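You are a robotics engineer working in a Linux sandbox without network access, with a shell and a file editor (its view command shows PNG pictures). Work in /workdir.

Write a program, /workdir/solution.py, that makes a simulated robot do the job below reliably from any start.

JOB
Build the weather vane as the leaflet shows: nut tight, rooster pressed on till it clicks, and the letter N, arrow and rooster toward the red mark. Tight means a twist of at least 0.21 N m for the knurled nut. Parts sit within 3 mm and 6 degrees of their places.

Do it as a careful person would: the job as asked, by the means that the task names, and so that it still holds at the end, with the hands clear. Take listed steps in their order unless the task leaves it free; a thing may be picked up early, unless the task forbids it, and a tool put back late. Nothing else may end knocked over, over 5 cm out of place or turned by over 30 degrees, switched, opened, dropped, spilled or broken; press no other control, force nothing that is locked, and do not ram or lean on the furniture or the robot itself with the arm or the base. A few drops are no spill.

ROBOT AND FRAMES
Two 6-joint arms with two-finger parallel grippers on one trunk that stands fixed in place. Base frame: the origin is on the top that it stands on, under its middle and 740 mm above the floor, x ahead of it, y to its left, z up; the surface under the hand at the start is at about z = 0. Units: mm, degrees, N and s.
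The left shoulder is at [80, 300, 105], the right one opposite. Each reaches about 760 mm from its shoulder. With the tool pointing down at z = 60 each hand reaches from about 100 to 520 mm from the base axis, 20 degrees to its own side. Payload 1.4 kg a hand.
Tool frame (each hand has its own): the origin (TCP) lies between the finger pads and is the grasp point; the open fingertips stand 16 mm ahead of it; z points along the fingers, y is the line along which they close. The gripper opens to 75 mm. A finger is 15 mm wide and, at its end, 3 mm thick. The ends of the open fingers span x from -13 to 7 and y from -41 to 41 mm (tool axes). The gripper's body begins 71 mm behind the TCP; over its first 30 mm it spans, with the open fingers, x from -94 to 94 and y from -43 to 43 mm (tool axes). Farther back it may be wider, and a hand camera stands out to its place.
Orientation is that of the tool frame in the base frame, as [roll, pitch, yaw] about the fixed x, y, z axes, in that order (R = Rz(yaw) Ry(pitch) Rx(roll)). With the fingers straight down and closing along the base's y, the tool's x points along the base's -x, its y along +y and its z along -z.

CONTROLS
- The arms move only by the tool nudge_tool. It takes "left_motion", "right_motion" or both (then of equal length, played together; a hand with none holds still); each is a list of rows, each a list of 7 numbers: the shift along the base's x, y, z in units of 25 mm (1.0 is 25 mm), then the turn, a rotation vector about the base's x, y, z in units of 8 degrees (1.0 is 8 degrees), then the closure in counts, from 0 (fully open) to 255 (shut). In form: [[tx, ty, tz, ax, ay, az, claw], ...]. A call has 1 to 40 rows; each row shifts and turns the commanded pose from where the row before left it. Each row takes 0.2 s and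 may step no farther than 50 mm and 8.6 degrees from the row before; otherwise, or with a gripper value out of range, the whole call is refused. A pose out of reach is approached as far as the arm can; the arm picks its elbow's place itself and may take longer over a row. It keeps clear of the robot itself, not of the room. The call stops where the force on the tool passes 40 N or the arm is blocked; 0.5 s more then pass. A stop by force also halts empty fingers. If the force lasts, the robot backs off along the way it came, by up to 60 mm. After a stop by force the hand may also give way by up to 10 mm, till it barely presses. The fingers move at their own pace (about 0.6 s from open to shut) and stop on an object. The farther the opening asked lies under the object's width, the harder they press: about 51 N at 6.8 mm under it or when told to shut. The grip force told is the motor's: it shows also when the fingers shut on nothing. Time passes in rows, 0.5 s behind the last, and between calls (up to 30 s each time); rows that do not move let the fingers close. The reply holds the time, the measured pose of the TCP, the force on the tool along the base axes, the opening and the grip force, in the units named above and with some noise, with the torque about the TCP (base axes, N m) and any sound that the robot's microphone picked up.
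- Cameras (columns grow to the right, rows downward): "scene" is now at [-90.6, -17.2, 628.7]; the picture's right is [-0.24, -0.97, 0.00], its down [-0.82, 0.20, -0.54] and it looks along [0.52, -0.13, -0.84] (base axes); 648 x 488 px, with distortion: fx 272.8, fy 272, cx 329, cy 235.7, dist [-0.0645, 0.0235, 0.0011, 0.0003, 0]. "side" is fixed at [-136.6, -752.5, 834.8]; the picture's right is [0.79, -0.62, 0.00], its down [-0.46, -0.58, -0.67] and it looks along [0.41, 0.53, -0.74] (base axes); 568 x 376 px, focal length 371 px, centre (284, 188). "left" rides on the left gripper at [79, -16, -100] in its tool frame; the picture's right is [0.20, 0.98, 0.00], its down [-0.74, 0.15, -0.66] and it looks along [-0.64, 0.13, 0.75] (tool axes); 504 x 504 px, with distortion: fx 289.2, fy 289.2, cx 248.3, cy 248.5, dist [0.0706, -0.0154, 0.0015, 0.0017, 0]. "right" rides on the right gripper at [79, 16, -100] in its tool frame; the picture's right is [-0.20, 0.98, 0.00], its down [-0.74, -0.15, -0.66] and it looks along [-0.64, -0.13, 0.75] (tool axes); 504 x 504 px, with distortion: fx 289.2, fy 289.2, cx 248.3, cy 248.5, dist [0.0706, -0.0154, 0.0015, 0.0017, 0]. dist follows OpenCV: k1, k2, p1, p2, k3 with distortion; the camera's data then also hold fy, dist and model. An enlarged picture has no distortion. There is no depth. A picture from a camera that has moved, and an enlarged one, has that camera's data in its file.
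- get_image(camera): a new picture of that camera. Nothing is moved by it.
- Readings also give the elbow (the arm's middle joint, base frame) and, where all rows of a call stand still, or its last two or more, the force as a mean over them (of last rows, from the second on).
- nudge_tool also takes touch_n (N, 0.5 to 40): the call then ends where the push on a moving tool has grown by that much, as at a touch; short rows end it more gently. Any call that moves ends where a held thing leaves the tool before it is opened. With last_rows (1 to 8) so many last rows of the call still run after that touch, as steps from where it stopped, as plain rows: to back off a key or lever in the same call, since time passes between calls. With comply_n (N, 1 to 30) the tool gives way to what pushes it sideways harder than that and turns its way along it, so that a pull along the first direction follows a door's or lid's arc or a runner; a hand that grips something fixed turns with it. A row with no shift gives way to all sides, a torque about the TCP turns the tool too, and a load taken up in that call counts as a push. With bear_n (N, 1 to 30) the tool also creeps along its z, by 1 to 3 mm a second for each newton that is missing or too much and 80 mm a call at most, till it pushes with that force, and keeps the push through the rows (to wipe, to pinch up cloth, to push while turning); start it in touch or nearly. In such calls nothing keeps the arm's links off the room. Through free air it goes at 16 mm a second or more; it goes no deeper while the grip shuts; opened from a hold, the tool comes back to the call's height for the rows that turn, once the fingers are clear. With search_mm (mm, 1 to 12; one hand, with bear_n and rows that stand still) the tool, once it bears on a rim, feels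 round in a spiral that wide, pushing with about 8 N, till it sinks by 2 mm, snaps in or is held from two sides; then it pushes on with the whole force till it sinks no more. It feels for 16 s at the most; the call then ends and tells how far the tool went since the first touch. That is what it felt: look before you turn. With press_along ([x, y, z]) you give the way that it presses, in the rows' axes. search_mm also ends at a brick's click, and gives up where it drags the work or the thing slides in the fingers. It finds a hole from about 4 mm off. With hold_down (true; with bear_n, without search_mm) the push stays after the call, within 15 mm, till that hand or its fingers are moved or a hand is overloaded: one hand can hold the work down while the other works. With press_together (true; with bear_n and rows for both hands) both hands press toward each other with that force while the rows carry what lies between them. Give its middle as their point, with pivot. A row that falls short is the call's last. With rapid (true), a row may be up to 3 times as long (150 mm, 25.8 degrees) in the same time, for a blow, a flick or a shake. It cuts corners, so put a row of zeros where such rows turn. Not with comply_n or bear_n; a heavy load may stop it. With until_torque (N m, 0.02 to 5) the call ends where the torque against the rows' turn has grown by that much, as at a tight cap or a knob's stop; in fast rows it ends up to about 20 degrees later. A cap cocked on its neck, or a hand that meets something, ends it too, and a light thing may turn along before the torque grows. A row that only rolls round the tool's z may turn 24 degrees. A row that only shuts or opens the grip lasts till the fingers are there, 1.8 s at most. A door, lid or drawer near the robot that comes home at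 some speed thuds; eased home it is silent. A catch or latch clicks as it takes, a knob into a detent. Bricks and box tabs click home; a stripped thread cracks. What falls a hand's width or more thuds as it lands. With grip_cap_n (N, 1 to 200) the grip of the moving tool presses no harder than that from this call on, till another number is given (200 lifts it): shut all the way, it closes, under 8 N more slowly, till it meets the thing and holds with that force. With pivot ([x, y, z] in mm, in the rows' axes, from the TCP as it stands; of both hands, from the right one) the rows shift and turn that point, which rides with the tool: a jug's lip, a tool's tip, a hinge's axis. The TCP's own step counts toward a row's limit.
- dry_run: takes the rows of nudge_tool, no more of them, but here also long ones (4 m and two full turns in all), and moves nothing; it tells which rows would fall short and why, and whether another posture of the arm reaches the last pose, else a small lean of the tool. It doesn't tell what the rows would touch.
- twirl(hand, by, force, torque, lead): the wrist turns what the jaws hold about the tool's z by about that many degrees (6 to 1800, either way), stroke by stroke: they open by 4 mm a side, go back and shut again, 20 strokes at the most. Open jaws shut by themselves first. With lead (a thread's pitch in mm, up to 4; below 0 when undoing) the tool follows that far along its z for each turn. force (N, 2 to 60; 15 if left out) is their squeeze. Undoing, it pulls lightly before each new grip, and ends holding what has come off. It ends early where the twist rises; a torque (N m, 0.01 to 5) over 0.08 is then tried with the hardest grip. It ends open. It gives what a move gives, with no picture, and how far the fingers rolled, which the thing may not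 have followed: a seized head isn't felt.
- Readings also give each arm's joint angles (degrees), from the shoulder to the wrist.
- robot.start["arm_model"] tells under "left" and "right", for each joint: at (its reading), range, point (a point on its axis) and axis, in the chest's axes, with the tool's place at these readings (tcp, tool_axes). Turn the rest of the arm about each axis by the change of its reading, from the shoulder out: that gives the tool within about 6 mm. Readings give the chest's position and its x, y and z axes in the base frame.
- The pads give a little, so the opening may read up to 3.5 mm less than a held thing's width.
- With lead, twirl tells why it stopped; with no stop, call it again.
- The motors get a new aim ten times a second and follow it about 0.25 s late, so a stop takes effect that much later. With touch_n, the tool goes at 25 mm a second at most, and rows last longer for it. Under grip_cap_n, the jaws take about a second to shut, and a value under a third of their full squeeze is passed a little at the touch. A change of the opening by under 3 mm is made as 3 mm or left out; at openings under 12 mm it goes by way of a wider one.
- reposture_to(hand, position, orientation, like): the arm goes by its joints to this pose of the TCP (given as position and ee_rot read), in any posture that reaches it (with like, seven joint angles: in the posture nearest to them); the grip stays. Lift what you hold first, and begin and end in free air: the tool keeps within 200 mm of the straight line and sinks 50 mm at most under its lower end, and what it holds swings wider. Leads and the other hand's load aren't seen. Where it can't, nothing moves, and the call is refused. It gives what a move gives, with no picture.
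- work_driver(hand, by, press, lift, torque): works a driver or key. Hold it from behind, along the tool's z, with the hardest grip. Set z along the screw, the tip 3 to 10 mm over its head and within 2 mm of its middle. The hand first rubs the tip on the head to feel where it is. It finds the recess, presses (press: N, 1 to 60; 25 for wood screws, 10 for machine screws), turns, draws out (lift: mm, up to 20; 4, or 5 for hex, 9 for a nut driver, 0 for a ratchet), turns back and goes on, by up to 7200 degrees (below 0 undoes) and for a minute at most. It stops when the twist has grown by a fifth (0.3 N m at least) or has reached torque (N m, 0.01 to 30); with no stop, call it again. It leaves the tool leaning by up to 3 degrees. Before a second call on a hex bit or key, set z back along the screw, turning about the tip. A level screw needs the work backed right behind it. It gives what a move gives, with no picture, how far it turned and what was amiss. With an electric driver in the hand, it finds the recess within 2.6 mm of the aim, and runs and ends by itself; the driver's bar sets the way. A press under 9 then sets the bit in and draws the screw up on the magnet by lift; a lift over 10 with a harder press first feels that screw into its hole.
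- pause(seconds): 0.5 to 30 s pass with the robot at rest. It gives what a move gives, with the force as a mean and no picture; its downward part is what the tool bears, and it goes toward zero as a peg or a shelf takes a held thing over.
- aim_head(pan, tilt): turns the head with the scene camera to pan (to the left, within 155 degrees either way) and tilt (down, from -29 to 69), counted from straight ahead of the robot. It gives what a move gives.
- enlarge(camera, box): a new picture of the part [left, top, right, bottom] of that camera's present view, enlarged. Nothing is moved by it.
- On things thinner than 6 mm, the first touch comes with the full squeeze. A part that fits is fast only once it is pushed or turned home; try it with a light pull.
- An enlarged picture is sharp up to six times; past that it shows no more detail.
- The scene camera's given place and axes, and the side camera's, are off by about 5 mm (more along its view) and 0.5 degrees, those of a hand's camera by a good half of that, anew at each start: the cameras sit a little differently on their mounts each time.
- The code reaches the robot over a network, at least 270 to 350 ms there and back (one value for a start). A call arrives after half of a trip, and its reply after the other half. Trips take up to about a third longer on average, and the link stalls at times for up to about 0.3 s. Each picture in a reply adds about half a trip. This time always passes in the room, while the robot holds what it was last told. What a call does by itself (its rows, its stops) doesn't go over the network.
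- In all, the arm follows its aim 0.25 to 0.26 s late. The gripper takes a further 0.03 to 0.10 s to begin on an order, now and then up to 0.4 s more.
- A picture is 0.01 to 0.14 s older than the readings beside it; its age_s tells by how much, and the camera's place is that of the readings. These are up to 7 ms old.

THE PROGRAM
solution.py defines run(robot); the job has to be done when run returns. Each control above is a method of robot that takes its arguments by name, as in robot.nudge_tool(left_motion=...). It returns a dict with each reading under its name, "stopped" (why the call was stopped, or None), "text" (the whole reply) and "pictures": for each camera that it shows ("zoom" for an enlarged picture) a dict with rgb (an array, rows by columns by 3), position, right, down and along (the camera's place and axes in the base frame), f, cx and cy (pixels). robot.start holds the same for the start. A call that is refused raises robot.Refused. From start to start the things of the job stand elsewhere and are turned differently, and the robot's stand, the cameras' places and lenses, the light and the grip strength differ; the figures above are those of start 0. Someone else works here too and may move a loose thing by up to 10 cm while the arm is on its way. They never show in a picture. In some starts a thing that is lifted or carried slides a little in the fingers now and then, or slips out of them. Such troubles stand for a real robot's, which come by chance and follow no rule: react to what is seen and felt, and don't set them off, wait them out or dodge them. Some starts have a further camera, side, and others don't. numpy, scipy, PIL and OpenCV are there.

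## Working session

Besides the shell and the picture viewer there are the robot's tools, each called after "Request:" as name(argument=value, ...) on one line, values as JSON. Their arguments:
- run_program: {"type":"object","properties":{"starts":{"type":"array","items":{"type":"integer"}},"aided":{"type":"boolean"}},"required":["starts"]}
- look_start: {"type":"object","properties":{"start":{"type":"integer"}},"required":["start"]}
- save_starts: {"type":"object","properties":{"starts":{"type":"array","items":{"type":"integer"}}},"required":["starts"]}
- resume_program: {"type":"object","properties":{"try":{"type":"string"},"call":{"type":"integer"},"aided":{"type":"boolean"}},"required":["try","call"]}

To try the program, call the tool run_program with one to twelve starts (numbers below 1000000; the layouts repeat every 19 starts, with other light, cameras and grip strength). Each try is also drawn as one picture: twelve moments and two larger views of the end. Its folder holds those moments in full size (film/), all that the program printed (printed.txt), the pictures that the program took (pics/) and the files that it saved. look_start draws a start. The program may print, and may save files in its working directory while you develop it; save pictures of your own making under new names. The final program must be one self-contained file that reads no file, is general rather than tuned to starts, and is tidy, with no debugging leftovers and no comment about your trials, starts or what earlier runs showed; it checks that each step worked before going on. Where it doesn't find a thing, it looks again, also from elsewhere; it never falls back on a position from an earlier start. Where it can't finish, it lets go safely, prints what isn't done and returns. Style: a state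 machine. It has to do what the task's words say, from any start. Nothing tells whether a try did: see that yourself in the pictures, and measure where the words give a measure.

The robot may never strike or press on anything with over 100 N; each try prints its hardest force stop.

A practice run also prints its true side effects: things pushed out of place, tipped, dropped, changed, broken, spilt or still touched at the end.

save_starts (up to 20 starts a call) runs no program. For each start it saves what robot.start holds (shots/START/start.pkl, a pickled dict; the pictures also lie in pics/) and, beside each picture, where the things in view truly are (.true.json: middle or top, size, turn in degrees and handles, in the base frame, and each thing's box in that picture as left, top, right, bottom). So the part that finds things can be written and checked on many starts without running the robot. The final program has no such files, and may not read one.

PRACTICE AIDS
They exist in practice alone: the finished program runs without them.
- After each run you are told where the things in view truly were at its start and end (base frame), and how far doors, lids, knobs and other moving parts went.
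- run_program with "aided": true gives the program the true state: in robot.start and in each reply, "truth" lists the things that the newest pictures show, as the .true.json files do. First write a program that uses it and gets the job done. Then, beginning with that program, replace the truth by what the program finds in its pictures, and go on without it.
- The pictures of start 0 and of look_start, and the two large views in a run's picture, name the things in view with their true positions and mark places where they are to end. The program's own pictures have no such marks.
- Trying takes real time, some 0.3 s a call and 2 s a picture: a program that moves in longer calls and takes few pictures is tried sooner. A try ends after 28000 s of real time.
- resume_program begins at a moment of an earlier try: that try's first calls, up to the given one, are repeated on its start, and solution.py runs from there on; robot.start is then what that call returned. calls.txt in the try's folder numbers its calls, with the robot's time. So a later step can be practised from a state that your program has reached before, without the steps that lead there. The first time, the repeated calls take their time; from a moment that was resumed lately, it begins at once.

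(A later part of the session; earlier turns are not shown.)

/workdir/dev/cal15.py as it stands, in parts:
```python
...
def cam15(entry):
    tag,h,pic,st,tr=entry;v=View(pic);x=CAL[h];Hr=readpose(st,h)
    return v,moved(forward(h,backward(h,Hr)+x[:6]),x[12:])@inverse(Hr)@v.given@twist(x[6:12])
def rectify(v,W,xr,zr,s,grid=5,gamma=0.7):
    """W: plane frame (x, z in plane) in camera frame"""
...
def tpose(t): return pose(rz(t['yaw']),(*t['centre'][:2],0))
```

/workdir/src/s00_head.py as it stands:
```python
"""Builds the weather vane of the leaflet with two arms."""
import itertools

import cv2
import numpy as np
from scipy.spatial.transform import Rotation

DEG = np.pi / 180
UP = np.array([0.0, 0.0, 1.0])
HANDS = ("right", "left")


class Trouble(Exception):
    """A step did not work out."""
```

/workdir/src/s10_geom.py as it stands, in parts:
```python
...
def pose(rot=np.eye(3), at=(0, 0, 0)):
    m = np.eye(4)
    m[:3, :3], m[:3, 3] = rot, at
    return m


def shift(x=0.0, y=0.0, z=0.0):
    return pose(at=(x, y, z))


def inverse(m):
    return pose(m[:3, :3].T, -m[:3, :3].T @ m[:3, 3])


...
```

View /workdir/v/a.png

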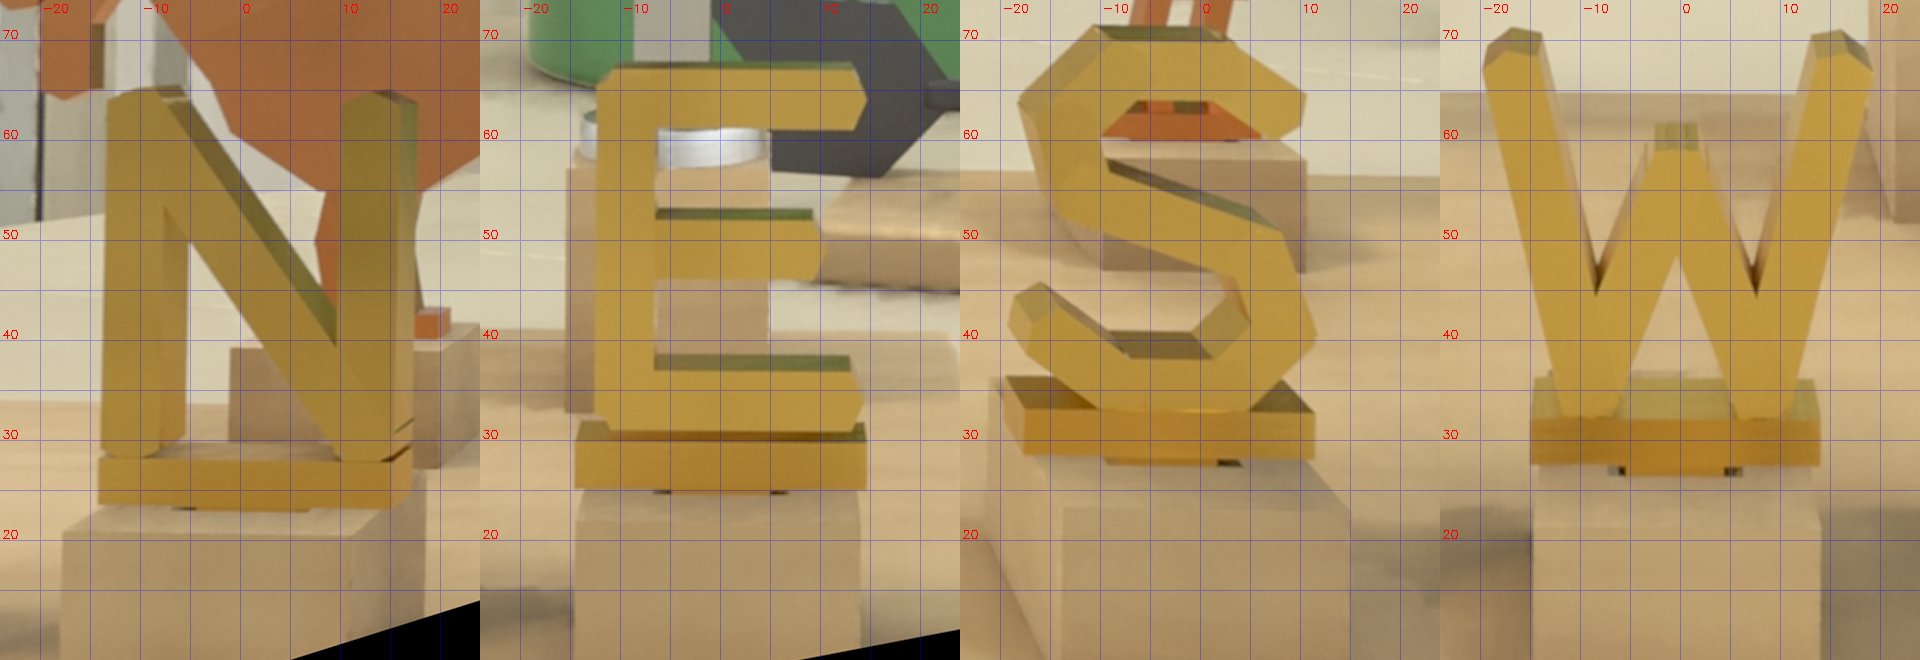

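View /workdir/v/b.png

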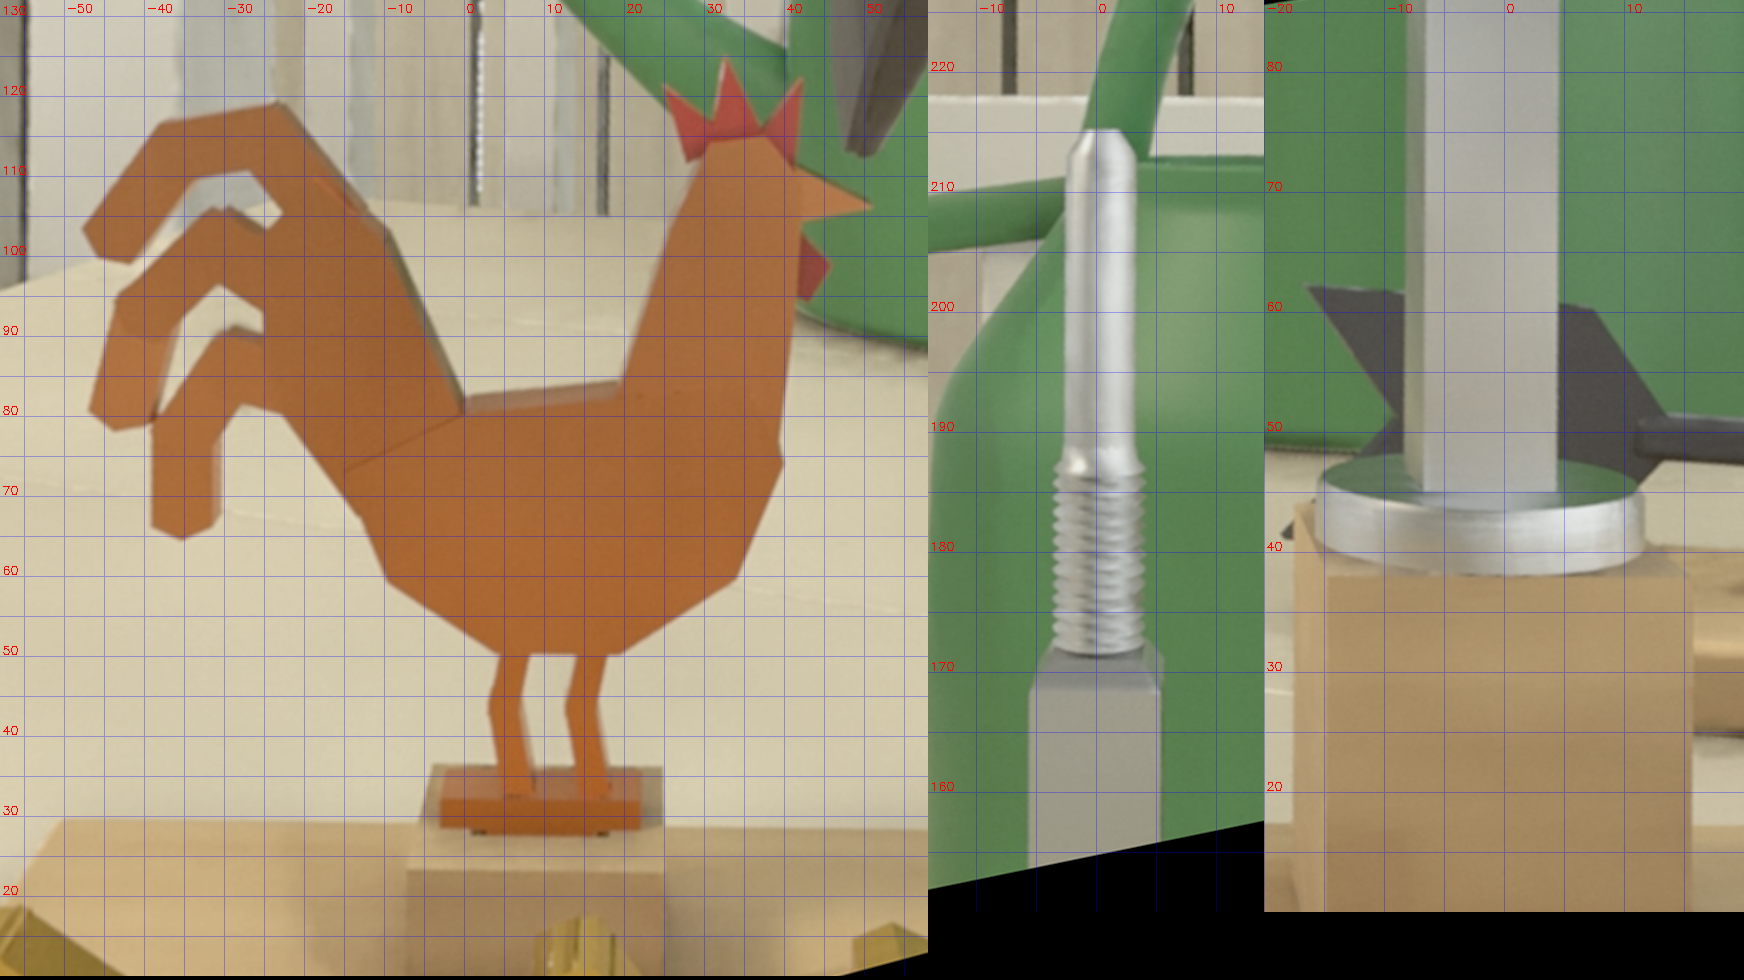

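```bash
cd /workdir/dev; cat > t5.py <<'EOF'
from cal15 import *
log=pickle.load(open('../runs/006_start15/log.pkl','rb'))
v,C=cam15(log[37]);t=log[37][4]['vane arrow'];F=tpose(t)@shift(z=23)@pose(ry(5))@shift(z=-23)
a=rectify(v,inverse(C)@F,(-140,140),(-10,56),6.5)
v,C=cam15(log[40]);b=rectify(v,inverse(C)@F,(-30,30),(-8,54),7.5)
TOP=pose(rx(-90))
v,C=cam15(log[41]);c=rectify(v,inverse(C)@F@shift(z=46)@TOP,(-28,28),(-28,28),8)
F=tpose(log[13][4]['compass cross'])
v,C=cam15(log[13]);d=rectify(v,inverse(C)@F@shift(z=24)@TOP,(-28,28),(-28,28),8)
v,C=cam15(log[16]);e=rectify(v,inverse(C)@F@shift(z=18)@TOP,(-110,-54),(-28,28),8)
r2=np.hstack([cv2.copyMakeBorder(x,0,470-x.shape[0],0,0,0) for x in (b,c,d,e)])
cv2.imwrite('../v/a.png',np.vstack([a,cv2.copyMakeBorder(r2,0,0,0,a.shape[1]-r2.shape[1],0)]))
EOF
python3 t5.py
```

```text
(no output)
```

View /workdir/v/a.png

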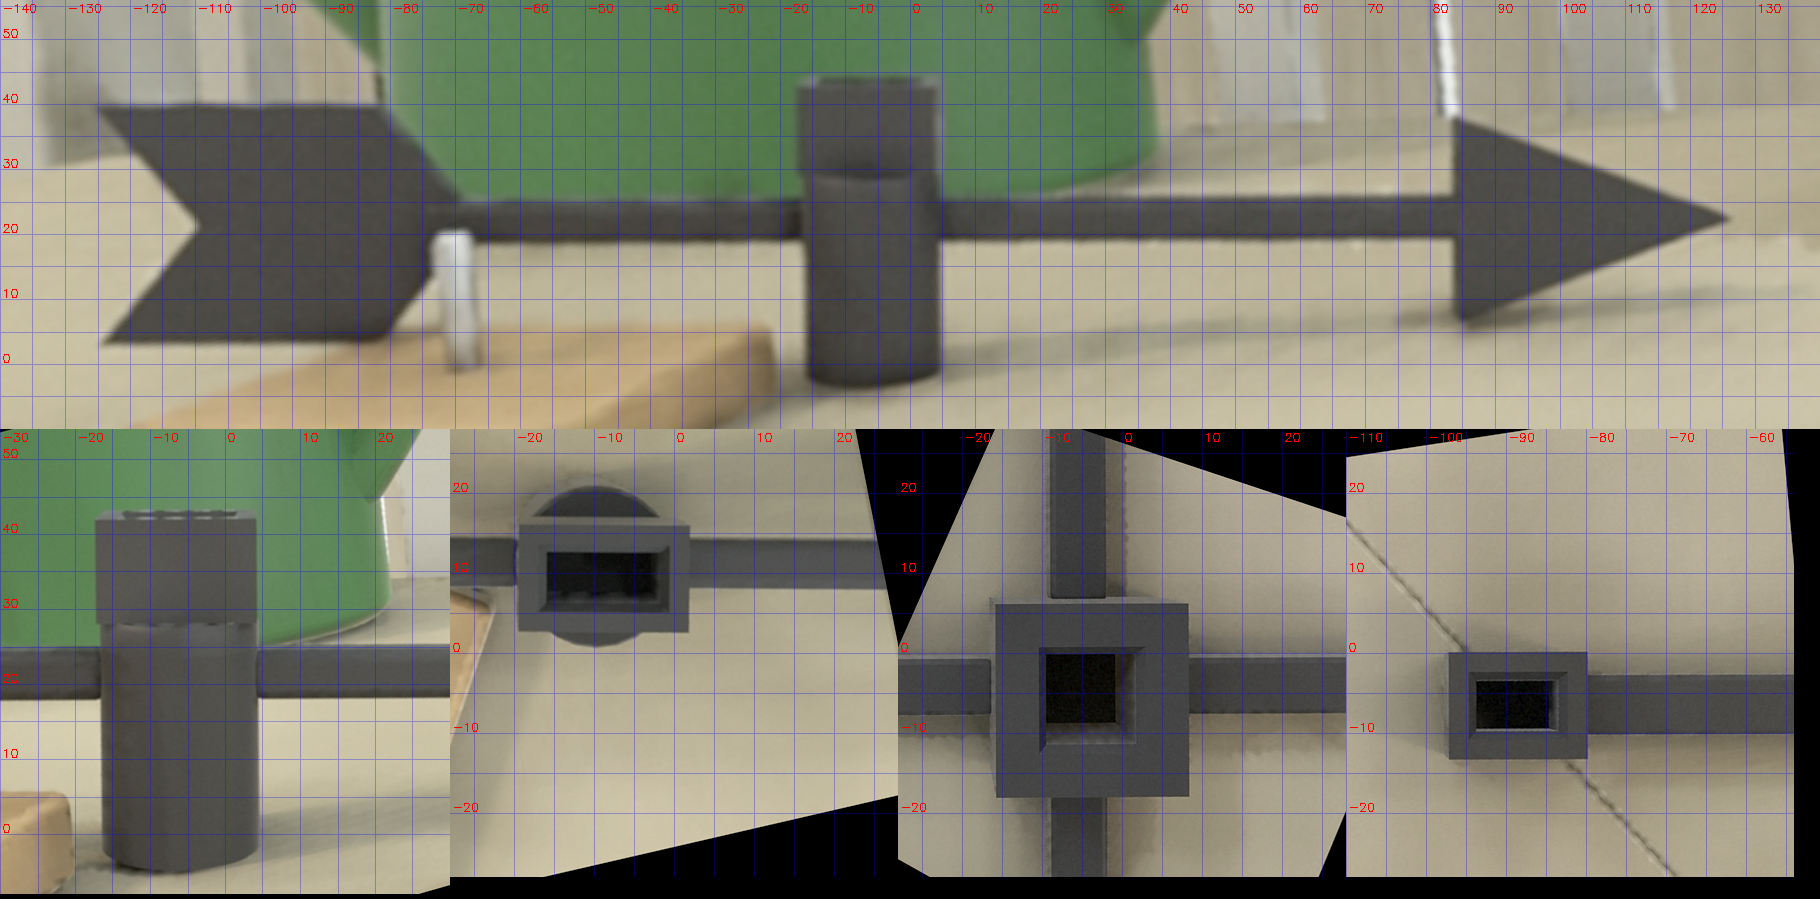

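```bash
cd /workdir && ls && wc -l src/* dev/* && cat src/s00_head.py src/s10_geom.py
```

```text
dev
mont.py
pics
runs
shots
solution.py
src
start0
v
     16 src/s00_head.py
    153 src/s10_geom.py
    147 src/s20_shape.py
    164 src/s30_vision.py
    135 src/s40_plan.py
      0 dev/__pycache__
      8 dev/bp.py
     29 dev/cal15.py
     81 dev/devrob.py
     62 dev/dv.py
     50 dev/kin.py
      4 dev/lib.py
     36 dev/mv.py
     17 dev/t1.py
     39 dev/t2.py
     30 dev/t3.py
      7 dev/t4.py
     12 dev/t5.py
    990 totalwc: dev/__pycache__: Is a directory
```

```bash
cd /workdir && cat src/s20_shape.py src/s30_vision.py
```

```text
# ---------------------------------------------------------------- shapes

BLACK, COPPER, BRASS, STEEL, WOOD, RED = range(6)
UPRIGHT = pose(rx(90))  # an outline drawn in x and y stands up in x and z


def rectangle(length, width, x=0.0, y=0.0):
    return np.array([(-1, -1), (1, -1), (1, 1), (-1, 1)]) * (length / 2, width / 2) + (x, y)


def triangulate(outline):
    """Ear clipping of an anticlockwise outline, as index triples."""
    def area(a, b, c):
        return (b[0] - a[0]) * (c[1] - a[1]) - (b[1] - a[1]) * (c[0] - a[0])

    left, found = list(range(len(outline))), []
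    while len(left) > 2:
        for k in range(len(left)):
            ear = left[k - 2], left[k - 1], left[k]
            a, b, c = outline[list(ear)]
            if area(a, b, c) > 0 and not any(min(area(a, b, p), area(b, c, p), area(c, a, p)) > 0
                                             for p in outline[[i for i in left if i not in ear]]):
                break
        found.append(ear)
        left.remove(ear[1])
    return found


class Shape:
    """A thing's edges, to be matched in pictures, and its faces, which hide edges."""

    def __init__(self, step=1.5):
        self.step = step
        self.sharp = np.zeros((0, 13))   # point, tangent, both faces' normals, colour
        self.smooth = np.zeros((0, 10))  # point on an axis, axis, radius, normal (radial, axial), colour
        self.faces = np.zeros((0, 3, 3))

    def _sharp(self, frame, colour, points, *directions):
        rot = frame[:3, :3].T
        columns = [carry(frame, points)] + [np.broadcast_to(d, points.shape) @ rot for d in directions]
        self.sharp = np.vstack([self.sharp, np.c_[np.hstack(columns), np.full(len(points), colour)]])

    def _fractions(self, length):
        count = max(1, int(round(length / self.step)))
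        return ((np.arange(count) + 0.5) / count)[:, None]

    def edge(self, a, b, one, other, colour, frame=np.eye(4)):
        a, b = np.asarray(a, float), np.asarray(b, float)
        self._sharp(frame, colour, a + (b - a) * self._fractions(norm(b - a)), unit(b - a), one, other)
        return self

    def mark(self, outline, z, colour, frame=np.eye(4)):
        """An outline on a face: paint, or the rim of a hole."""
        for a, b in zip(outline, np.roll(outline, -1, 0)):
            self.edge((*a, z), (*b, z), UP, UP, colour, frame)
        return self

    def prism(self, outline, low, high, colour, frame=np.eye(4), hides=True):
        outline = np.asarray(outline, float)
        if cv2.contourArea(outline.astype(np.float32), True) < 0:
            outline = outline[::-1]
        ahead = np.roll(outline, -1, 0)
        sides = unit(np.cross(np.c_[ahead - outline, np.zeros(len(outline))], UP))
        faces = []
        for a, b, side, before in zip(outline, ahead, sides, np.roll(sides, 1, 0)):
            self.edge((*a, high), (*b, high), side, UP, colour, frame)
            self.edge((*a, low), (*b, low), side, -UP, colour, frame)
            if side @ before < 0.85:
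                self.edge((*a, low), (*a, high), side, before, colour, frame)
            faces += [((*a, low), (*b, low), (*b, high)), ((*a, low), (*b, high), (*a, high))]
        for ear in triangulate(outline):
            corners = outline[list(ear)]
            faces += [np.c_[corners, [high] * 3], np.c_[corners[::-1], [low] * 3]]
        if hides:
            self.faces = np.vstack([self.faces, carry(frame, faces)])
        return self

    def box(self, length, width, low, high, colour, x=0.0, y=0.0, frame=np.eye(4)):
        return self.prism(rectangle(length, width, x, y), low, high, colour, frame)

    def ring(self, radius, z, colour, frame=np.eye(4), one=(0, 1), other=(0, 1)):
        """A circular edge between two faces with the given (radial, axial) normals."""
        out = rz(360 * self._fractions(2 * np.pi * radius)[:, 0])[..., 0]
        self._sharp(frame, colour, out * radius + z * UP, np.cross(UP, out),
                    out * one[0] + UP * one[1], out * other[0] + UP * other[1])
        return self

    def lathe(self, profile, colour, frame=np.eye(4), hides=True):
        """A turned body; profile lists (radius, z) from below."""
        profile = np.array([(0, profile[0][1]), *profile, (0, profile[-1][1])], float)
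        normals = unit(np.diff(profile, axis=0)[:, ::-1] * (1, -1))
        for k in range(1, len(profile) - 1):
            if normals[k - 1] @ normals[k] < 0.85 and profile[k, 0] > 1:
                self.ring(*profile[k], colour, frame, normals[k - 1], normals[k])
        for a, b, normal in zip(profile, profile[1:], normals):
            if normal[0] > 0.05:
                r, z = (a + (b - a) * self._fractions(norm(b - a))).T
                rest = np.tile([*normal, colour], (len(r), 1))
                rows = np.c_[carry(frame, z[:, None] * UP), np.tile(frame[:3, 2], (len(r), 1)), r, rest]
                self.smooth = np.vstack([self.smooth, rows])
        if hides:
            coarse = cv2.approxPolyDP(profile.astype(np.float32), 0.6, False)[:, 0]
            spokes = rz(np.linspace(0, 360, 13))[..., 0]
            grid = spokes * coarse[:, None, :1] + UP * coarse[:, None, 1:]
            a, b, c, d = grid[:-1, :-1], grid[:-1, 1:], grid[1:, 1:], grid[1:, :-1]
            faces = np.vstack([np.stack(corners, 2).reshape(-1, 3, 3) for corners in ((a, b, c), (a, c, d))])
            self.faces = np.vstack([self.faces, carry(frame, faces)])
        return self

    def outline_from(self, eye):
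        """Edge points that face the eye, the normals of their planes of sight, colours, and which lie on the outline."""
        point, tangent, one, other = (self.sharp[:, k:k + 3] for k in (0, 3, 6, 9))
        sight = unit(eye - point)
        facing = np.c_[dot(one, sight), dot(other, sight)]
        keep = (facing.max(1) > 0.1) & ((facing.min(1) > 0.1) | (facing.min(1) < 0))
        normal = unit(np.cross(tangent, sight))
        normal *= np.where(dot(normal, one + other) < 0, -1, 1)[:, None]
        found = [(point[keep], normal[keep], self.sharp[keep, 12], facing.min(1)[keep] < 0)]
        centre, axis = self.smooth[:, :3], self.smooth[:, 3:6]
        radius, radial, axial, colour = self.smooth[:, 6:].T
        height = dot(eye - centre, axis)
        across = eye - centre - height[:, None] * axis
        cosine = (radial * radius - axial * height) / (radial * norm(across) + 1e-9)
        keep = np.abs(cosine) < 1
        for sign in (1, -1):
            sine = sign * np.sqrt(np.maximum(1 - cosine ** 2, 0))
            out = unit(across) * cosine[:, None] + np.cross(axis, unit(across)) * sine[:, None]
            found.append(((centre + out * radius[:, None])[keep], (out * radial[:, None] + axis * axial[:, None])[keep],
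                          colour[keep], np.ones(keep.sum(), bool)))
        return [np.concatenate(column) for column in zip(*found)]


def hidden(eye, points, faces, slack=0.8):
    """Which points lie behind a face as seen from the eye."""
    result = np.zeros(len(points), bool)
    if not len(points) or not len(faces):
        return result
    rays, corners = points - eye, faces - eye
    normals = np.cross(corners[:, 1] - corners[:, 0], corners[:, 2] - corners[:, 0])
    offsets = dot(normals, corners[:, 0])
    corners, normals, offsets = (a[offsets < -1e-6] for a in (corners, normals, offsets))
    inside = rays @ normals.T * (1 - slack / norm(rays))[:, None] < offsets
    for k in range(3):
        inside &= rays @ np.cross(corners[:, k - 1], corners[:, k]).T <= 0
    return inside.any(1)


# ---------------------------------------------------------------- matching shapes to pictures

class View:
    """One picture, free of distortion, with the camera's pose as the robot gives it."""

    def __init__(self, picture):
        self.given = pose(np.array([picture[axis] for axis in ("right", "down", "along")]).T, picture["position"])
        left, _, right = np.linalg.svd(self.given[:3, :3])
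        self.given[:3, :3] = left @ right
        self.focal = np.array([picture["f"], picture.get("fy", picture["f"])])
        self.centre = np.array([picture["cx"], picture["cy"]]) - 0.5
        self.rgb = np.ascontiguousarray(picture["rgb"])
        self.size = np.array(self.rgb.shape[1::-1])
        self.valid = np.ones(self.rgb.shape[:2], np.uint8)
        if "dist" in picture:
            matrix = np.r_[np.c_[np.diag(self.focal), self.centre], [(0, 0, 1)]]
            maps = cv2.initUndistortRectifyMap(matrix, np.array(picture["dist"], float), None, matrix,
                                               tuple(self.size), cv2.CV_32FC1)
            self.rgb = cv2.remap(self.rgb, *maps, cv2.INTER_CUBIC, borderMode=cv2.BORDER_REPLICATE)
            self.valid = cv2.remap(self.valid, *maps, cv2.INTER_NEAREST)
        self._slopes = {}

    def slopes(self, blur):
        """Gradients along columns and rows of the three colours, on a scale that favours dark tones."""
        if blur not in self._slopes:
            tone = cv2.GaussianBlur(np.log(self.rgb.astype(np.float32) + 40), (0, 0), blur)
            self._slopes[blur] = [cv2.Sobel(tone, -1, *axis, ksize=3, scale=blur / 8) for axis in ((1, 0), (0, 1))]
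        return self._slopes[blur]

    def project(self, points):
        """Pixels of points given in the camera's frame."""
        return points[..., :2] / points[..., 2:] * self.focal + self.centre

    def ray(self, pixels):
        return np.concatenate([(pixels - self.centre) / self.focal, np.ones(np.shape(pixels)[:-1] + (1,))], -1)

    def shows(self, pixels, border=3):
        return ((pixels > border) & (pixels < self.size - 1 - border)).all(-1)


def sample(image, pixels):
    pixels = pixels.astype(np.float32)
    return cv2.remap(image, pixels[..., 0], pixels[..., 1], cv2.INTER_LINEAR)


class Edges:
    """The edges of one shape that a view should show; poses are given in the camera's frame."""

    def __init__(self, view, shape, where, faces, most=500):
        self.view = view
        points, normals, colours, outer = shape.outline_from(inverse(where)[:3, 3])
        seen = carry(where, points)
        keep = np.flatnonzero(seen[:, 2] > 20)
        keep = keep[view.shows(view.project(seen[keep]))]
        self.in_frame = len(keep) / max(len(points), 1)
        if len(keep) > most:
            keep = np.random.default_rng(0).choice(keep, most, replace=False)
        count = len(keep)
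        keep = keep[~hidden(np.zeros(3), seen[keep], faces)]
        self.unhidden = len(keep) / max(count, 1)
        self.points, self.colours, self.outer = points[keep], colours[keep], outer[keep]
        self.pixels = view.project(seen[keep])
        self.normals = unit((normals[keep] @ where[:3, :3].T)[:, :2] / view.focal)
        self.scale = view.focal[0] / np.median(seen[keep, 2]) if len(keep) else 1.0  # pixels to the mm

    def search(self, reach):
        """Finds, along each edge point's normal, where the picture has edges of that direction."""
        blur = 1.0 if reach < 9 else 1.5
        steps = np.arange(-np.ceil(reach) - 1, np.ceil(reach) + 2)
        line = self.pixels[:, None] + self.normals[:, None] * steps[:, None]
        tangent = self.normals[:, None, ::-1] * (1, -1)
        gx, gy = (sum(sample(slope, line + k * tangent) for k in (-1.5, 0, 1.5)) / 3 for slope in self.view.slopes(blur))
        nx, ny = self.normals.T[:, :, None, None]
        across, along = norm(gx * nx + gy * ny), norm(gx * ny - gy * nx)
        before, here, after = across[:, :-2], across[:, 1:-1], across[:, 2:]
        peak = (here >= before) & (here > after) & (here > 2 * along[:, 1:-1])
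        self.strength = peak * here ** 3 / (here ** 3 + 0.022 ** 3) * (0.5 + here / (here + 0.15))
        self.offsets = steps[1:-1] + peak * 0.5 * (after - before) / np.maximum(2 * here - before - after, 1e-9)

    def pull(self, where, spread):
        """For the shape at this pose: each point's miss in pixels, its weight, and its slopes for a small motion."""
        seen = carry(where, self.points)
        at = dot(self.view.project(seen) - self.pixels, self.normals)
        misses = self.offsets - at[:, None]
        votes = self.strength * np.exp(-0.5 * (misses / spread) ** 2)
        total = votes.sum(1)
        lateral = self.normals * self.view.focal / seen[:, 2:]
        slope = np.c_[lateral, -dot(lateral, seen[:, :2]) / seen[:, 2]]
        return (dot(votes, misses) / (total + 1e-12), total / (total + 0.3),
                np.c_[slope, np.cross(seen - where[:3, 3], slope) * DEG])

    def support(self, where):
        """The share of edge points that have an edge of the picture right at them."""
        if not len(self.points):
            return 0.0
        at = dot(self.view.project(carry(where, self.points)) - self.pixels, self.normals)
        close = np.abs(self.offsets - at[:, None]) < max(1.2, 0.35 * self.scale)
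        return float(((self.strength * close).max(1) > 0.25).mean())


def edges_of(view, things, others, most=500):
    """Edges for each (shape, pose) of things, which hide one another and are hidden by the others."""
    faces = np.vstack([carry(where, shape.faces) for shape, where in things + others])
    return [Edges(view, shape, where, faces, most) for shape, where in things]


def best_shift(view, edges, reach):
    """The shift in pixels, up to reach, that lays the edges best on those of the picture, and its score."""
    pixels, normals = (np.vstack([getattr(e, name) for e in edges]) for name in ("pixels", "normals"))
    if len(pixels) < 10:
        return np.zeros(2), 0.0
    stride = int(np.clip(reach / 15, 1, 4))
    gx, gy = (slope[::stride, ::stride] for slope in view.slopes(1.0 if stride == 1 else 0.75 * stride))
    span = int(reach / stride) + 1
    bins = np.round(np.arctan2(normals[:, 1], normals[:, 0]) / DEG / 15).astype(int) % 12
    score = np.zeros((2 * span + 1, 2 * span + 1), np.float32)
    for k in np.unique(bins):
        nx, ny = np.float32(np.cos(k * 15 * DEG)), np.float32(np.sin(k * 15 * DEG))
        response = np.maximum(norm(gx * nx + gy * ny) - 1.5 * norm(gx * ny - gy * nx), 0)
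        response = np.pad(response / (response + 0.06), span + 1)
        for x, y in np.round(pixels[bins == k] / stride).astype(int) + 1:
            score += response[y:y + 2 * span + 1, x:x + 2 * span + 1]
    y, x = np.unravel_index(score.argmax(), score.shape)
    return (np.array([x, y]) - span) * float(stride), float(score.max()) / len(pixels)


def fit(layout, start, mean, information, reaches=(4.0, 1.5), worth=25):
    """Adjusts parameters until the shapes' edges lie on the pictures' edges.

    layout(x) lists, for each picture, (view, things, others) with poses in the camera's frame; mean and information
    state what is known beforehand; reaches are the search distances in mm of successive rounds. Returns the
    parameters, their information, and for each picture and thing its Edges with the support that they found.
    """
    x = np.array(start, float)
    for reach in reaches:
        scenes = layout(x)
        edges = [e for scene in scenes for e in edges_of(*scene)]
        base = [where for _, things, _ in scenes for _, where in things]
        motion = np.zeros((len(edges), 6, len(x)))
        for k, step in enumerate(np.eye(len(x)) * 1e-3):
            for n, where in enumerate(w for _, things, _ in layout(x + step) for _, w in things):
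                spin = where[:3, :3] @ base[n][:3, :3].T
                motion[n, :, k] = np.r_[where[:3, 3] - base[n][:3, 3], spin[[2, 0, 1], [1, 2, 0]] / DEG] * 1e3
        used = [n for n, e in enumerate(edges) if len(e.points) >= 6]
        for n in used:
            edges[n].reach = float(np.clip(reach * edges[n].scale, 3, 40))
            edges[n].search(edges[n].reach)
        origin = x
        for share in (0.6, 0.6, 0.45, 0.45, 0.3, 0.3, 0.2, 0.2, 0.2):
            total, drive = information.copy(), information @ (mean - x)
            for n in used:
                e = edges[n]
                miss, weight, slope = e.pull(moved(base[n], motion[n] @ (x - origin)), max(e.reach * share, 0.8))
                noise = np.hypot(0.4, 0.12 * e.scale)
                weight = weight * min(1, worth / (weight.sum() + 1e-9)) / noise ** 2
                slope = slope @ motion[n]
                total += slope.T @ (slope * weight[:, None])
                drive += slope.T @ (weight * miss)
            x = x + np.linalg.solve(total, drive)
    for n, e in enumerate(edges):
        e.found = e.support(moved(base[n], motion[n] @ (x - origin))) if n in used else 0.0
    return x, total, edges
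```

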